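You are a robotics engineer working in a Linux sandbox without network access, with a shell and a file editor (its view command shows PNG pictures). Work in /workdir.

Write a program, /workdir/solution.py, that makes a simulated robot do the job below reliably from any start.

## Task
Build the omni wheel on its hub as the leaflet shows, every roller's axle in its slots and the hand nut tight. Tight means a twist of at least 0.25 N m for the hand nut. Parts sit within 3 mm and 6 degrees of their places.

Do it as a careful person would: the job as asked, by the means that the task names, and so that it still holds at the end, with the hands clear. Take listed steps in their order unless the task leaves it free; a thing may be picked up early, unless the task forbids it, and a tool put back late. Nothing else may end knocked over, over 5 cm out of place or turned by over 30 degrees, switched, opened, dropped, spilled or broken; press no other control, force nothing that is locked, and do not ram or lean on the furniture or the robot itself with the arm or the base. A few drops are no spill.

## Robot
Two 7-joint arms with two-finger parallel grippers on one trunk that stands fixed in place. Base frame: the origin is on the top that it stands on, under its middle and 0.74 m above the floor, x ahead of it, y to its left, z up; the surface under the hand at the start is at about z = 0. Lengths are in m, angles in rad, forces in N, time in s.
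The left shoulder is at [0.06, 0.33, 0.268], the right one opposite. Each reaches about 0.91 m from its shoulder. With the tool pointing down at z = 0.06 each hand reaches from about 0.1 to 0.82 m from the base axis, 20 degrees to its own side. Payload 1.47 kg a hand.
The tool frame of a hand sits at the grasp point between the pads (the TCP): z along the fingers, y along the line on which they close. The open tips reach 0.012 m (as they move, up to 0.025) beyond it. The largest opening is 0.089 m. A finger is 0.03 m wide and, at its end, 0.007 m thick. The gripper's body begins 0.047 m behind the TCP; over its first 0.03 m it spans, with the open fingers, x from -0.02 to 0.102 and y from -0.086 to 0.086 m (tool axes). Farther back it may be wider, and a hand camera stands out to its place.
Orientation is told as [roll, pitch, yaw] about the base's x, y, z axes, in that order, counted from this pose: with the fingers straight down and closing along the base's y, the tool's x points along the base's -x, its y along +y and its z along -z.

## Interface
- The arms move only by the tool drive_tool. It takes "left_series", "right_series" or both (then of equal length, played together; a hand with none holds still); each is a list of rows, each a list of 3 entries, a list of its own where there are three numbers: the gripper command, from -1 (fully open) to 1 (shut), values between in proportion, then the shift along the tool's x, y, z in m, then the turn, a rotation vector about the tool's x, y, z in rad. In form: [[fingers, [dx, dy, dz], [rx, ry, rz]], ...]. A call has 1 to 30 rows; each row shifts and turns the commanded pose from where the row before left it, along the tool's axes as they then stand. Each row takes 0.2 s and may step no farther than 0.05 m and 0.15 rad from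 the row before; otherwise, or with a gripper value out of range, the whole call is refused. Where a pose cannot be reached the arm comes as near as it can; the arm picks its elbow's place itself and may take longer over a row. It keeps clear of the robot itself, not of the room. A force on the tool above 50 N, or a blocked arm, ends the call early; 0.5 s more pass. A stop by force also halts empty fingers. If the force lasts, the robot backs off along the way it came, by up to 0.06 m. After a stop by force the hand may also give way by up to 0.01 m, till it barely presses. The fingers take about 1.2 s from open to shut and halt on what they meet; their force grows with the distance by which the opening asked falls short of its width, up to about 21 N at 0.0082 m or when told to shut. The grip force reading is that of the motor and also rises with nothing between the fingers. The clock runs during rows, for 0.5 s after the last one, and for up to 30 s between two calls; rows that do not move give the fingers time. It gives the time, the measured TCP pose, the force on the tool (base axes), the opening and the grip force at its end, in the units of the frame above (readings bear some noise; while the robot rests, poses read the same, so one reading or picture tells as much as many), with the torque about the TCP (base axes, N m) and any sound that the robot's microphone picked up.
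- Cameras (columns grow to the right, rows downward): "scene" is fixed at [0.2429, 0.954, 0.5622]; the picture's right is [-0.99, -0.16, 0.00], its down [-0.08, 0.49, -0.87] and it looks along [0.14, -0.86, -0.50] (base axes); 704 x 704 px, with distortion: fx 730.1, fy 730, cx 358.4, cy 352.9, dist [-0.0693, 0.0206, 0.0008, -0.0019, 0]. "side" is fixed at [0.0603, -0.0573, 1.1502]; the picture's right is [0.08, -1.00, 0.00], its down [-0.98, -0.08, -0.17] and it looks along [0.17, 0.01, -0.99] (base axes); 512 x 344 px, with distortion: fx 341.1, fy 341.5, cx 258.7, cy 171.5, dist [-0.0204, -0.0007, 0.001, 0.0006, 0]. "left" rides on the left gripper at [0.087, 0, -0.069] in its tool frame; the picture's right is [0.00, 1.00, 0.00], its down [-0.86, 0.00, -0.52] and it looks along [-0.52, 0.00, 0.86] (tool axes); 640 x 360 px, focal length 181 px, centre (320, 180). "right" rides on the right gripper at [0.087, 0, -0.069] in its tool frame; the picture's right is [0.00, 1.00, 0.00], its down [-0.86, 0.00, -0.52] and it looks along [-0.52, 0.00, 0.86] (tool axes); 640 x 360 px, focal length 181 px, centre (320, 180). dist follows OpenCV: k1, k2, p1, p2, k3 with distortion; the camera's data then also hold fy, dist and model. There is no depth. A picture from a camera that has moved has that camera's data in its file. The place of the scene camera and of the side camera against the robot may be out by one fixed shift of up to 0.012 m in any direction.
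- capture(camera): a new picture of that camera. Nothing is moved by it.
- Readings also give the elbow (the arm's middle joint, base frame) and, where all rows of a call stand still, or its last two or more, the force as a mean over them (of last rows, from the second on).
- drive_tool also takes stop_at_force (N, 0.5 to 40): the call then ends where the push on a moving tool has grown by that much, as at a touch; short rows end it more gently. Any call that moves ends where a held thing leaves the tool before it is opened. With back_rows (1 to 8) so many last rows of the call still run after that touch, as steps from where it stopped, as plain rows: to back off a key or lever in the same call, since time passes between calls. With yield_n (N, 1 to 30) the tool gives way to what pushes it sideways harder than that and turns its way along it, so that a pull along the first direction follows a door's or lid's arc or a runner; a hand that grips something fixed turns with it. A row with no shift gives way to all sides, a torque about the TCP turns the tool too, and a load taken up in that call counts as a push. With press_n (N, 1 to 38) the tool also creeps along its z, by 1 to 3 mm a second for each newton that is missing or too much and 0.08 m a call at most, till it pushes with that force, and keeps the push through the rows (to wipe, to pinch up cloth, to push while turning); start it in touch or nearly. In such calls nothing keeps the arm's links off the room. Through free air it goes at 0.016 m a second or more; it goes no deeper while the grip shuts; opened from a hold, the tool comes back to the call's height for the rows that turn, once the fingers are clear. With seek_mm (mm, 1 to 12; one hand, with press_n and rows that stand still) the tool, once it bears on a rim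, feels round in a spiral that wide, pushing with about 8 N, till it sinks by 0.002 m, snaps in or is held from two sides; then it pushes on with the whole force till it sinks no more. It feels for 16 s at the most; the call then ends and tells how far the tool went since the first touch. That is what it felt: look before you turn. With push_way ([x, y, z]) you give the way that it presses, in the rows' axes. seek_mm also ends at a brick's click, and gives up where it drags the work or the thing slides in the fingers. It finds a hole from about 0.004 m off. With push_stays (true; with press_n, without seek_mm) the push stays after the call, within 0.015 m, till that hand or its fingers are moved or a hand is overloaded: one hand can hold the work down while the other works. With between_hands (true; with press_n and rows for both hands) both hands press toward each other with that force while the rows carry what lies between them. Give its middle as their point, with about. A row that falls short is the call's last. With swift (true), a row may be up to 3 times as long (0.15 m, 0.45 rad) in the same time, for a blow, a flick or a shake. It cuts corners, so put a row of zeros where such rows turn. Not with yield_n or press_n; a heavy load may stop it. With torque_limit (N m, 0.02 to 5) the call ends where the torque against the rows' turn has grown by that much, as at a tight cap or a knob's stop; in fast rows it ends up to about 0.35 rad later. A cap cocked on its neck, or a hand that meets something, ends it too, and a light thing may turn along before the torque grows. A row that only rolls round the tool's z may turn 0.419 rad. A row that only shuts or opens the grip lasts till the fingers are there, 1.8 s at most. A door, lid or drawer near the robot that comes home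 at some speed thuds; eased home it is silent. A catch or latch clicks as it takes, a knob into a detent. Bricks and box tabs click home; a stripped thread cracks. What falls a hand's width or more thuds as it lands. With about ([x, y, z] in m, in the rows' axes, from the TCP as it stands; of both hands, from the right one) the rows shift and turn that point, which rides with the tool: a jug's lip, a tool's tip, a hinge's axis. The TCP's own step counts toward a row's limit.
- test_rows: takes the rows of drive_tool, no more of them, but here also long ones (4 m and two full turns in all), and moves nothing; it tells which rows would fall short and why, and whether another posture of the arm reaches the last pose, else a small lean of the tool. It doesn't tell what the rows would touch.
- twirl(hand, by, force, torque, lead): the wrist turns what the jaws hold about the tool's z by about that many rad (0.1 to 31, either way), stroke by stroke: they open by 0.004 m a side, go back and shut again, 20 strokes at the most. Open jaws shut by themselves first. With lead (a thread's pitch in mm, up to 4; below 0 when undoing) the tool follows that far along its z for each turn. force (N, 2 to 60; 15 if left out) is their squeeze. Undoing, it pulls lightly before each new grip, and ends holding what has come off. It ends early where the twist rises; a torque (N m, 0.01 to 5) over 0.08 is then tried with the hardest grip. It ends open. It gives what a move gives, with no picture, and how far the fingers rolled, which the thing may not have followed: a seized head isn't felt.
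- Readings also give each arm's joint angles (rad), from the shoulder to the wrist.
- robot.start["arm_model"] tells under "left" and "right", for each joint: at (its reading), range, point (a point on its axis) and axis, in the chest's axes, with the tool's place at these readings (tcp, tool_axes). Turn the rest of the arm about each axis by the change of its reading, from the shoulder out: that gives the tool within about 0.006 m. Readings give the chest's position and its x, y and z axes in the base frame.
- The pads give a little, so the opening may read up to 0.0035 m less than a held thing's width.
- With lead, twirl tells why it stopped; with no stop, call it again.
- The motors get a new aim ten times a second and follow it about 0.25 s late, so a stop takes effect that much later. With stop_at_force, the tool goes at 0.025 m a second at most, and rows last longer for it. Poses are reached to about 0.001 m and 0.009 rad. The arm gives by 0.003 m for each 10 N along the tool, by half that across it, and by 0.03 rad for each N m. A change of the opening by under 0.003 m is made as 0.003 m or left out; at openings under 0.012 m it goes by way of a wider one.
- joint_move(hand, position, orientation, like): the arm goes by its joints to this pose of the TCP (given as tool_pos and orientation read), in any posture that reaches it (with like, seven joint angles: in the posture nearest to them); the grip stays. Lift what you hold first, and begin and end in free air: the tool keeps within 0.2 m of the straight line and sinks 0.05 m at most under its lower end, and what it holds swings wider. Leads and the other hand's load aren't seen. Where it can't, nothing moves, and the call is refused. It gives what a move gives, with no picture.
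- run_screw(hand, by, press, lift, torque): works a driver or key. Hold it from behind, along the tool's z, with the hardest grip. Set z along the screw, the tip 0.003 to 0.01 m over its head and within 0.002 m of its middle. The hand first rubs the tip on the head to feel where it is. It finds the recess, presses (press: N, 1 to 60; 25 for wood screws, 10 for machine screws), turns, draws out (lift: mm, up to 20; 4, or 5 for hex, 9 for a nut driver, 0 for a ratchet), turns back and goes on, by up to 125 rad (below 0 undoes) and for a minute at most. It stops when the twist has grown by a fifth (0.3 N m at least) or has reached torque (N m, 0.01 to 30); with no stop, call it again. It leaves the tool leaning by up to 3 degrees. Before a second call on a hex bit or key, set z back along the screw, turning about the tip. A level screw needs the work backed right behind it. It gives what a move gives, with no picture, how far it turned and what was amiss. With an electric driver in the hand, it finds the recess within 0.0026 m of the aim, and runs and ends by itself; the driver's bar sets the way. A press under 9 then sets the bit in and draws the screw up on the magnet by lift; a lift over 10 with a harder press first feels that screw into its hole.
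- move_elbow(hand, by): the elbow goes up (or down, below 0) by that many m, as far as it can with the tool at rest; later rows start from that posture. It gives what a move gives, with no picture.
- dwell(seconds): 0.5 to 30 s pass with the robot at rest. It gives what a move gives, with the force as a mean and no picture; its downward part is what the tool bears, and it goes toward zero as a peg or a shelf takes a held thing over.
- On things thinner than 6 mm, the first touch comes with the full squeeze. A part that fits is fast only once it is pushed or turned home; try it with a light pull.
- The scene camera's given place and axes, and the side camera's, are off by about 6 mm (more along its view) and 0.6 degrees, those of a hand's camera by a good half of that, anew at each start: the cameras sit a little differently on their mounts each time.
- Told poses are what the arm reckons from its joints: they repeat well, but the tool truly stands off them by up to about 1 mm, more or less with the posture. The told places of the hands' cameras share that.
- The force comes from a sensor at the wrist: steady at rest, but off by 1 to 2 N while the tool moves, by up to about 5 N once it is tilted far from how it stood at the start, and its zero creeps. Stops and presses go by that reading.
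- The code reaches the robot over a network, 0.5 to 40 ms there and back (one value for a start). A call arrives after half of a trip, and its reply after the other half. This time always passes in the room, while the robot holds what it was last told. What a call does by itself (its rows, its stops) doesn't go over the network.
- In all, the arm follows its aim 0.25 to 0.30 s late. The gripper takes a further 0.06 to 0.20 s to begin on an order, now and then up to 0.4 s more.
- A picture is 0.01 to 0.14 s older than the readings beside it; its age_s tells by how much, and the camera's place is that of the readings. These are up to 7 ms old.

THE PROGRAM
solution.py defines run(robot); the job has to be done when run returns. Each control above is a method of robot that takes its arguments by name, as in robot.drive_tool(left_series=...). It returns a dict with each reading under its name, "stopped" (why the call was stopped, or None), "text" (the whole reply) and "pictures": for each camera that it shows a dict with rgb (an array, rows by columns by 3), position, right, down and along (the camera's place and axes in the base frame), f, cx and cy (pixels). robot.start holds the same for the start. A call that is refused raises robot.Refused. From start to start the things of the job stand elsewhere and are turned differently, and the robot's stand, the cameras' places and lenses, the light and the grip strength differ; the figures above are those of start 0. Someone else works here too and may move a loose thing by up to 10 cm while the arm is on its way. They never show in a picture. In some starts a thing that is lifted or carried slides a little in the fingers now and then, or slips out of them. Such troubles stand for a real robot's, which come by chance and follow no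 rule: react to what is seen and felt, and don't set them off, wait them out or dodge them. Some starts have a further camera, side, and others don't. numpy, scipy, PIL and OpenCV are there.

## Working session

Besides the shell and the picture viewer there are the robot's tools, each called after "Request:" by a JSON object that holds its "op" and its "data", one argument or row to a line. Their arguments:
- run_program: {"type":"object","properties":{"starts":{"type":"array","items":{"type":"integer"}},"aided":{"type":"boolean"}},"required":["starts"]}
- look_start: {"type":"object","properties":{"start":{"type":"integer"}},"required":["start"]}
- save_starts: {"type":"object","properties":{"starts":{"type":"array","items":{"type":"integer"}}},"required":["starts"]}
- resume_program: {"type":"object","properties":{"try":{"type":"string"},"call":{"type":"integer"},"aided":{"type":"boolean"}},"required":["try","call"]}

Start 0 reads:
time: 0.0
left_tool_pos: [0.5271, 0.0813, 0.3627]
left_orientation: [-0.004, 0.002, 0.005]
left_force: [0.0, 0.0, 0.0]
left_ft_torque: [0.0, 0.0, 0.0]
left_grip_width: 0.0888
left_grasp_force: 0.0
left_joint angles: [0.188, 0.204, 0.351, 1.417, -0.066, 1.532, -2.602]
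left_elbow: [0.1619, 0.2919, 0.545]
right_tool_pos: [0.3394, -0.3147, 0.3641]
right_orientation: [0.0, 0.0, 0.0]
right_force: [0.0, 0.0, 0.0]
right_ft_torque: [0.0, 0.0, 0.0]
right_grip_width: 0.0888
right_grasp_force: 0.0
right_joint angles: [1.138, -0.92, -0.597, 2.19, -0.473, 1.754, -2.489]
right_elbow: [0.0002, -0.53, 0.48]
chest position: [0.0002, 0.0, 0.268]
chest axes: [[1.0, 0.0004, 0.0], [-0.0004, 1.0, 0.0], [0.0, 0.0, 1.0]]
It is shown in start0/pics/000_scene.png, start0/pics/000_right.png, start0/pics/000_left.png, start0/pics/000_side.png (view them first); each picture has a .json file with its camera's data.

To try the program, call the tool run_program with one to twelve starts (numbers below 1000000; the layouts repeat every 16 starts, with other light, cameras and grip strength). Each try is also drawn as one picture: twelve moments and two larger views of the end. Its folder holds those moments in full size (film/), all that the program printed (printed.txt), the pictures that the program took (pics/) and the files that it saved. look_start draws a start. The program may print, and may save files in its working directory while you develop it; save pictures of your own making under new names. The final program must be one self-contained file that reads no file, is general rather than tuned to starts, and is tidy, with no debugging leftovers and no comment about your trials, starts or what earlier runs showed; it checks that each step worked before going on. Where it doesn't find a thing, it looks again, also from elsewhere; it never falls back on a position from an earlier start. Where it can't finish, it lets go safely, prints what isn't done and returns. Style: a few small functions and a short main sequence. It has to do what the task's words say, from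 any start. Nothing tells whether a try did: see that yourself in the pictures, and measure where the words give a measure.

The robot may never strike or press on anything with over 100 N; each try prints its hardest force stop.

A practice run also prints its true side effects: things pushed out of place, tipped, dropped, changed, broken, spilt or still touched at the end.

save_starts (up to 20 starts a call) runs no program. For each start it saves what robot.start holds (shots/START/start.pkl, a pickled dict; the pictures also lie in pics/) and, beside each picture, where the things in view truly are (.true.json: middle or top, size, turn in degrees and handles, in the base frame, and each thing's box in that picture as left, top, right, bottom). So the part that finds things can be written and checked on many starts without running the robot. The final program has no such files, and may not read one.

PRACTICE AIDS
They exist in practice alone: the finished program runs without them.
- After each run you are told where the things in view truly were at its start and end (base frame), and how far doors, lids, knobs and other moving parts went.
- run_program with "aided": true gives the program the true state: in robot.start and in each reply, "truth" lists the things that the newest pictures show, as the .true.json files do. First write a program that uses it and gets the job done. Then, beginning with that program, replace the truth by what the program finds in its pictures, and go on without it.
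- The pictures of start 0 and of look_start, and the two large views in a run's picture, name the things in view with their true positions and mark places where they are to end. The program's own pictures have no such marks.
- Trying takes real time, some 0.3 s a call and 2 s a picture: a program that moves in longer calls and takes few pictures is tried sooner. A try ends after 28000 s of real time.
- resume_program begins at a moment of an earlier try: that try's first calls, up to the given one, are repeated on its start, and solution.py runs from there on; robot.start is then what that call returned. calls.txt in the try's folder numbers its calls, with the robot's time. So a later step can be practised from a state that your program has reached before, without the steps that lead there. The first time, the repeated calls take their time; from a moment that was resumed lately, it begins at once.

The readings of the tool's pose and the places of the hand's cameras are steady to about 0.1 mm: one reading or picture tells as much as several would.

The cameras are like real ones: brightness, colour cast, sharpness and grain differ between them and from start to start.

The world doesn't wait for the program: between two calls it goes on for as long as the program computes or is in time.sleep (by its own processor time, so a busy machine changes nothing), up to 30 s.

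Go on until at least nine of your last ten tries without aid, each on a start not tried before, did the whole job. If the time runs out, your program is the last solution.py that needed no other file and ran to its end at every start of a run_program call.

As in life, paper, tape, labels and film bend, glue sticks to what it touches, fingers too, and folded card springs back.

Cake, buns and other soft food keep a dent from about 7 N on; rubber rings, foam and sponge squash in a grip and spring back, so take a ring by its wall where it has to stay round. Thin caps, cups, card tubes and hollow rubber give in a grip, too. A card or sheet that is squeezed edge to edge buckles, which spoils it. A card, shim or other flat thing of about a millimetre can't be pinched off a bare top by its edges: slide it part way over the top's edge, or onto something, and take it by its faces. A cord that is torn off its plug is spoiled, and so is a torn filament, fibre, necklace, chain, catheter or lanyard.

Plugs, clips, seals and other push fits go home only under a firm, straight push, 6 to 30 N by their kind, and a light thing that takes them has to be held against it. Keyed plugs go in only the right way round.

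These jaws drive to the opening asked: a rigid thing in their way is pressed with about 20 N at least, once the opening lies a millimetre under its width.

```bash
cd /workdir && ls -laR . | head -50 && for f in start0/pics/*.json; do echo $f; cat $f; echo; done; nproc; free -g; python3 -V
```

```text
.:
total 16
drwxr-xr-x  4 agent agent 4096 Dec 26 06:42 .
drwxr-xr-x 22 root  root  4096 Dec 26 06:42 ..
drwxr-xr-x  2 agent agent 4096 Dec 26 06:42 pics
drwxr-xr-x  3 agent agent 4096 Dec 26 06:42 start0

./pics:
total 8
drwxr-xr-x 2 agent agent 4096 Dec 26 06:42 .
drwxr-xr-x 4 agent agent 4096 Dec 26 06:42 ..

./start0:
total 12
drwxr-xr-x 3 agent agent 4096 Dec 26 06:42 .
drwxr-xr-x 4 agent agent 4096 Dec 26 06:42 ..
drwxr-xr-x 2 agent agent 4096 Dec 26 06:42 pics

./start0/pics:
total 1520
drwxr-xr-x 2 agent agent   4096 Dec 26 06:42 .
drwxr-xr-x 3 agent agent   4096 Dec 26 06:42 ..
-rw-r--r-- 1 agent agent    197 Jan  1  1970 000_left.json
-rw-r--r-- 1 agent agent 295310 Jan  1  1970 000_left.png
-rw-r--r-- 1 agent agent    195 Jan  1  1970 000_right.json
-rw-r--r-- 1 agent agent 369912 Jan  1  1970 000_right.png
-rw-r--r-- 1 agent agent    277 Jan  1  1970 000_scene.json
-rw-r--r-- 1 agent agent 598817 Jan  1  1970 000_scene.png
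-rw-r--r-- 1 agent agent    277 Jan  1  1970 000_side.json
-rw-r--r-- 1 agent agent 257599 Jan  1  1970 000_side.png
start0/pics/000_left.json
{"position": [0.4407, 0.0816, 0.4322], "right": [-0.0062, 1.0, -0.0039], "down": [0.8561, 0.0074, 0.5168], "along": [0.5168, -0.0002, -0.8561], "f": 180.6, "cx": 320.0, "cy": 180.0, "age_s": 0.046}
start0/pics/000_right.json
{"position": [0.2529, -0.3146, 0.434], "right": [-0.0026, 1.0, -0.0003], "down": [0.8555, 0.0024, 0.5178], "along": [0.5178, 0.001, -0.8555], "f": 180.6, "cx": 320.0, "cy": 180.0, "age_s": 0.024}
start0/pics/000_scene.json
{"position": [0.2429, 0.954, 0.5622], "right": [-0.9874, -0.1584, 0.0], "down": [-0.0787, 0.4908, -0.8677], "along": [0.1374, -0.8568, -0.4971], "f": 730.1, "cx": 358.4, "cy": 352.9, "fy": 730.0, "dist": [-0.0693, 0.0206, 0.0008, -0.0019, 0], "model": "radial", "age_s": 0.045}
start0/pics/000_side.json
{"position": [0.0603, -0.0573, 1.1502], "right": [0.0762, -0.9971, 0.0], "down": [-0.9828, -0.0751, -0.1687], "along": [0.1682, 0.0129, -0.9857], "f": 341.1, "cx": 258.7, "cy": 171.5, "fy": 341.5, "dist": [-0.0204, -0.0007, 0.001, 0.0006, 0], "model": "radial", "age_s": 0.076}
2
               total        used        free      shared  buff/cache   available
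Mem:               3           0           3           0           0           3
Swap:              0           0           0
Python 3.13.15
```

View /workdir/start0/pics/000_scene.png

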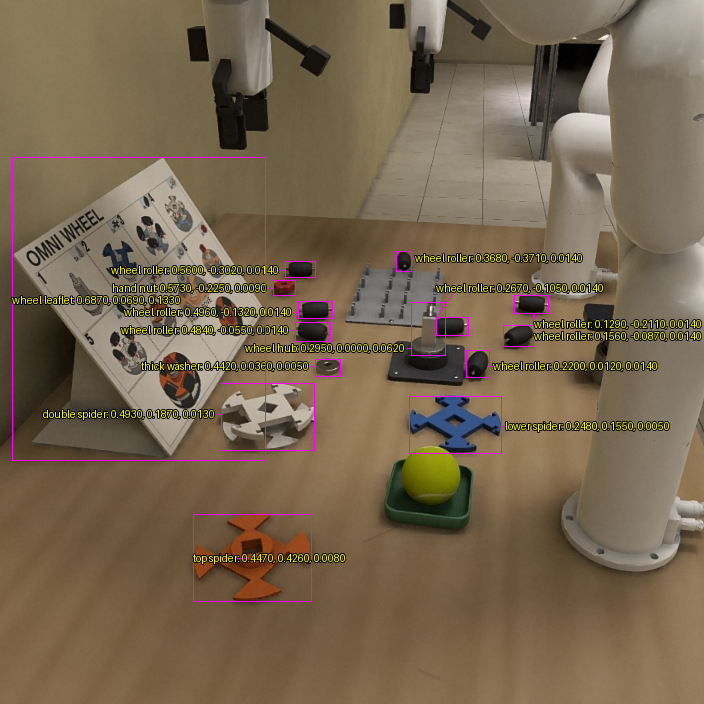

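View /workdir/start0/pics/000_right.png

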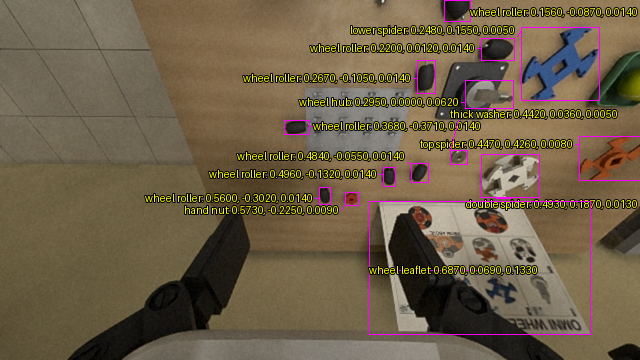

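View /workdir/start0/pics/000_left.png

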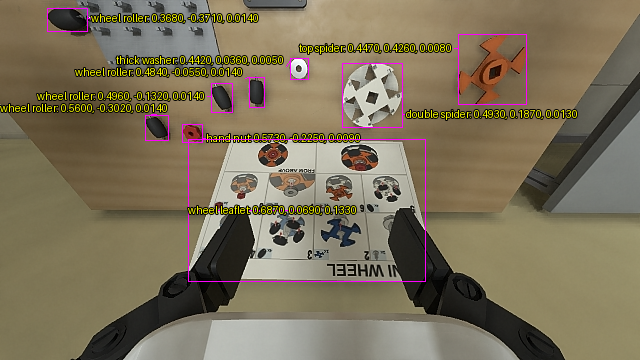

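View /workdir/start0/pics/000_side.png

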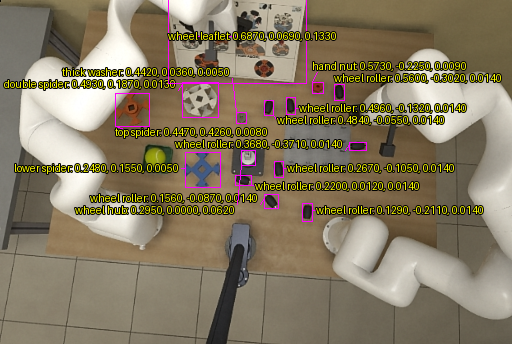

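Request:
{"op": "save_starts", "data": {
  "starts": [0,1,2,3,4,5,6,7,8,9,10,11,12,13,14,15]
}}

```text
shots/0: start.pkl, pics/000_scene.true.json, pics/000_right.true.json, pics/000_left.true.json, pics/000_side.true.json
shots/1: start.pkl, pics/000_scene.true.json, pics/000_right.true.json, pics/000_left.true.json, pics/000_side.true.json
shots/2: start.pkl, pics/000_scene.true.json, pics/000_right.true.json, pics/000_left.true.json, pics/000_side.true.json
shots/3: start.pkl, pics/000_scene.true.json, pics/000_right.true.json, pics/000_left.true.json, pics/000_side.true.json
shots/4: start.pkl, pics/000_scene.true.json, pics/000_right.true.json, pics/000_left.true.json, pics/000_side.true.json
shots/5: start.pkl, pics/000_scene.true.json, pics/000_right.true.json, pics/000_left.true.json, pics/000_side.true.json
shots/6: start.pkl, pics/000_scene.true.json, pics/000_right.true.json, pics/000_left.true.json, pics/000_side.true.json
shots/7: start.pkl, pics/000_scene.true.json, pics/000_right.true.json, pics/000_left.true.json, pics/000_side.true.json
shots/8: start.pkl, pics/000_scene.true.json, pics/000_right.true.json, pics/000_left.true.json, pics/000_side.true.json
shots/9: start.pkl, pics/000_scene.true.json, pics/000_right.true.json, pics/000_left.true.json, pics/000_side.true.json
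shots/10: start.pkl, pics/000_scene.true.json, pics/000_right.true.json, pics/000_left.true.json, pics/000_side.true.json
shots/11: start.pkl, pics/000_scene.true.json, pics/000_right.true.json, pics/000_left.true.json, pics/000_side.true.json
shots/12: start.pkl, pics/000_scene.true.json, pics/000_right.true.json, pics/000_left.true.json, pics/000_side.true.json
shots/13: start.pkl, pics/000_scene.true.json, pics/000_right.true.json, pics/000_left.true.json, pics/000_side.true.json
shots/14: start.pkl, pics/000_scene.true.json, pics/000_right.true.json, pics/000_left.true.json, pics/000_side.true.json
shots/15: start.pkl, pics/000_scene.true.json, pics/000_right.true.json, pics/000_left.true.json, pics/000_side.true.json
```

```bash
cd /workdir && ls shots/0 shots/0/pics && cat shots/0/pics/000_scene.true.json && python3 -c "
import pickle
d=pickle.load(open('shots/0/start.pkl','rb'))
for k,v in d.items():
    if k=='pictures':
        for c,p in v.items(): print(c,{a:(b if a!='rgb' else b.shape) for a,b in p.items()})
    else: print(k,repr(v))
"; python3 -c "import cv2,scipy,numpy;print(cv2.__version__,scipy.__version__,numpy.__version__)"; pip list 2>/dev/null
```

```text
shots/0:
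pics
start.pkl

shots/0/pics:
000_left.json
000_left.png
000_left.true.json
000_right.json
000_right.png
000_right.true.json
000_scene.json
000_scene.png
000_scene.true.json
000_side.json
000_side.png
000_side.true.json
{"time_s": 0.0, "things": [{"name": "lower spider", "centre": [0.248, 0.155, 0.005], "size": [0.111, 0.111, 0.009], "yaw": -129.0, "tilt": 0, "foot_top_z": [0.0, 0.009], "box": [409, 396, 501, 453]}, {"name": "double spider", "centre": [0.493, 0.187, 0.013], "size": [0.121, 0.121, 0.026], "yaw": -102.0, "tilt": 0, "foot_top_z": [0.0, 0.026], "box": [221, 383, 314, 450]}, {"name": "top spider", "centre": [0.447, 0.426, 0.008], "size": [0.121, 0.121, 0.015], "yaw": 20.0, "tilt": 0, "foot_top_z": [0.0, 0.015], "box": [193, 514, 311, 601]}, {"name": "wheel roller", "centre": [0.368, -0.371, 0.014], "size": [0.029, 0.058, 0.029], "yaw": 8.0, "tilt": 0, "foot_top_z": [0.0, 0.029], "box": [396, 251, 411, 271]}, {"name": "wheel roller", "centre": [0.56, -0.302, 0.014], "size": [0.029, 0.058, 0.029], "yaw": -79.0, "tilt": 0, "foot_top_z": [0.0, 0.029], "box": [285, 261, 315, 277]}, {"name": "wheel roller", "centre": [0.156, -0.087, 0.014], "size": [0.029, 0.058, 0.029], "yaw": -47.0, "tilt": 0, "foot_top_z": [0.0, 0.029], "box": [503, 325, 533, 346]}, {"name": "wheel roller", "centre": [0.22, 0.012, 0.014], "size": [0.029, 0.058, 0.029], "yaw": -13.0, "tilt": 0, "foot_top_z": [0.0, 0.029], "box": [466, 350, 489, 377]}, {"name": "wheel roller", "centre": [0.267, -0.105, 0.014], "size": [0.029, 0.058, 0.029], "yaw": 104.0, "tilt": 0, "foot_top_z": [0.0, 0.029], "box": [436, 317, 468, 335]}, {"name": "wheel roller", "centre": [0.496, -0.132, 0.014], "size": [0.029, 0.058, 0.029], "yaw": 104.0, "tilt": 0, "foot_top_z": [0.0, 0.029], "box": [298, 301, 332, 318]}, {"name":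 "wheel roller", "centre": [0.129, -0.211, 0.014], "size": [0.029, 0.058, 0.029], "yaw": -94.0, "tilt": 0, "foot_top_z": [0.0, 0.029], "box": [514, 295, 548, 313]}, {"name": "wheel roller", "centre": [0.484, -0.055, 0.014], "size": [0.029, 0.058, 0.029], "yaw": -101.0, "tilt": 0, "foot_top_z": [0.0, 0.029], "box": [295, 322, 330, 341]}, {"name": "thick washer", "centre": [0.442, 0.036, 0.005], "size": [0.036, 0.036, 0.009], "yaw": 97.0, "tilt": 0, "foot_top_z": [0.0, 0.009], "box": [315, 359, 340, 376]}, {"name": "hand nut", "centre": [0.573, -0.225, 0.009], "size": [0.039, 0.034, 0.018], "yaw": 71.0, "tilt": 0, "foot_top_z": [0.0, 0.018], "box": [273, 280, 295, 295]}, {"name": "wheel leaflet", "centre": [0.687, 0.069, 0.133], "size": [0.42, 0.193, 0.265], "yaw": -91.0, "tilt": 0, "foot_top_z": [0.0, 0.265], "box": [12, 157, 265, 460]}, {"name": "wheel hub", "centre": [0.295, 0.0, 0.062], "size": [0.05, 0.05, 0.083], "yaw": -90.0, "tilt": 0, "foot_top_z": [0.02, 0.103], "box": [411, 302, 445, 355]}]}stopped None
text 'time: 0.0\nleft_tool_pos: [0.5271, 0.0813, 0.3627]\nleft_orientation: [-0.004, 0.002, 0.005]\nleft_force: [0.0, 0.0, 0.0]\nleft_ft_torque: [0.0, 0.0, 0.0]\nleft_grip_width: 0.0888\nleft_grasp_force: 0.0\nleft_joint angles: [0.188, 0.204, 0.351, 1.417, -0.066, 1.532, -2.602]\nleft_elbow: [0.1619, 0.2919, 0.545]\nright_tool_pos: [0.3394, -0.3147, 0.3641]\nright_orientation: [0.0, 0.0, 0.0]\nright_force: [0.0, 0.0, 0.0]\nright_ft_torque: [0.0, 0.0, 0.0]\nright_grip_width: 0.0888\nright_grasp_force: 0.0\nright_joint angles: [1.138, -0.92, -0.597, 2.19, -0.473, 1.754, -2.489]\nright_elbow: [0.0002, -0.53, 0.48]\nchest position: [0.0002, 0.0, 0.268]\nchest axes: [[1.0, 0.0004, 0.0], [-0.0004, 1.0, 0.0], [0.0, 0.0, 1.0]]'
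time 0.0
left_tool_pos [0.5271, 0.0813, 0.3627]
left_orientation [-0.004, 0.002, 0.005]
left_force [0.0, 0.0, 0.0]
left_ft_torque [0.0, 0.0, 0.0]
left_grip_width 0.0888
left_grasp_force 0.0
left_joint angles [0.188, 0.204, 0.351, 1.417, -0.066, 1.532, -2.602]
left_elbow [0.1619, 0.2919, 0.545]
right_tool_pos [0.3394, -0.3147, 0.3641]
right_orientation [0.0, 0.0, 0.0]
right_force [0.0, 0.0, 0.0]
right_ft_torque [0.0, 0.0, 0.0]
right_grip_width 0.0888
right_grasp_force 0.0
right_joint angles [1.138, -0.92, -0.597, 2.19, -0.473, 1.754, -2.489]
right_elbow [0.0002, -0.53, 0.48]
chest position [0.0002, 0.0, 0.268]
chest axes [[1.0, 0.0004, 0.0], [-0.0004, 1.0, 0.0], [0.0, 0.0, 1.0]]
scene {'position': array([0.2429, 0.954 , 0.5622]), 'right': array([-0.9874, -0.1584,  0.    ]), 'down': array([-0.0787,  0.4908, -0.8677]), 'along': array([ 0.1374, -0.8568, -0.4971]), 'f': 730.1, 'cx': 358.4, 'cy': 352.9, 'fy': 730.0, 'dist': array([-0.0693,  0.0206,  0.0008, -0.0019,  0.    ]), 'model': 'radial', 'age_s': 0.045, 'rgb': (704, 704, 3)}
right {'position': array([ 0.2529, -0.3146,  0.434 ]), 'right': array([-2.6e-03,  1.0e+00, -3.0e-04]), 'down': array([0.8555, 0.0024, 0.5178]), 'along': array([ 0.5178,  0.001 , -0.8555]), 'f': 180.6, 'cx': 320.0, 'cy': 180.0, 'age_s': 0.024, 'rgb': (360, 640, 3)}
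left {'position': array([0.4407, 0.0816, 0.4322]), 'right': array([-0.0062,  1.    , -0.0039]), 'down': array([0.8561, 0.0074, 0.5168]), 'along': array([ 5.168e-01, -2.000e-04, -8.561e-01]), 'f': 180.6, 'cx': 320.0, 'cy': 180.0, 'age_s': 0.046, 'rgb': (360, 640, 3)}
side {'position': array([ 0.0603, -0.0573,  1.1502]), 'right': array([ 0.0762, -0.9971,  0.    ]), 'down': array([-0.9828, -0.0751, -0.1687]), 'along': array([ 0.1682,  0.0129, -0.9857]), 'f': 341.1, 'cx': 258.7, 'cy': 171.5, 'fy': 341.5, 'dist': array([-0.0204, -0.0007,  0.001 ,  0.0006,  0.    ]), 'model': 'radial', 'age_s': 0.076, 'rgb': (344, 512, 3)}
arm_model {'left': {'at': [0.18867, 0.20385, 0.35011, 1.41651, -0.06615, 1.53257, -2.60298], 'range': [[-3.05433, 3.05433], [-2.02458, 2.05949], [-3.05433, 3.05433], [-0.05236, 3.15905], [-3.05433, 3.05433], [-1.65806, 3.10669], [-3.05433, 3.05433]], 'point': [[0.06, 0.33, 0.0], [0.06, 0.33, 0.0], [0.1183, 0.3189, 0.287], [0.1623, 0.2921, 0.277], [0.4621, 0.1209, 0.3414], [0.4621, 0.1209, 0.3414], [0.5274, 0.0818, 0.2445]], 'axis': [[0.0, 0.0, -1.0], [0.1876, 0.9822, 0.0], [-0.1989, 0.038, -0.9793], [0.5061, 0.8597, -0.0695], [-0.8598, 0.5092, 0.0374], [0.5095, 0.8605, -0.0034], [0.001, 0.0033, 1.0]], 'slides': [False, False, False, False, False, False, False], 'tcp': [0.5272, 0.0813, 0.0947], 'tool_axes': [[-1.0, -0.004, 0.001], [-0.004, 1.0, -0.0033], [-0.001, -0.0033, -1.0]]}, 'right': {'at': [1.13761, -0.91979, -0.5969, 2.19074, -0.47246, 1.75493, -2.48849], 'range': [[-3.05433, 3.05433], [-2.02458, 2.05949], [-3.05433, 3.05433], [-0.05236, 3.15905], [-3.05433, 3.05433], [-1.65806, 3.10669], [-3.05433, 3.05433]], 'point': [[0.06, -0.33, 0.0], [0.06, -0.33, 0.0], [-0.0378, -0.5415, 0.1776], [0.0, -0.53, 0.2121], [0.2787, -0.361, 0.3428], [0.2787, -0.361,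 0.3428], [0.3391, -0.3148, 0.2458]], 'axis': [[0.0, 0.0, 1.0], [-0.9076, 0.4198, 0.0], [-0.3339, -0.7219, 0.606], [-0.6076, 0.6564, 0.4471], [0.7805, 0.5976, 0.1834], [-0.6079, 0.794, -0.0003], [0.0004, 0.0, -1.0]], 'slides': [False, False, False, False, False, False, False], 'tcp': [0.3392, -0.3148, 0.096], 'tool_axes': [[-1.0, -0.0003, -0.0004], [-0.0003, 1.0, 0.0], [0.0004, 0.0, -1.0]]}}
4.12.0 1.16.1 2.3.5
```

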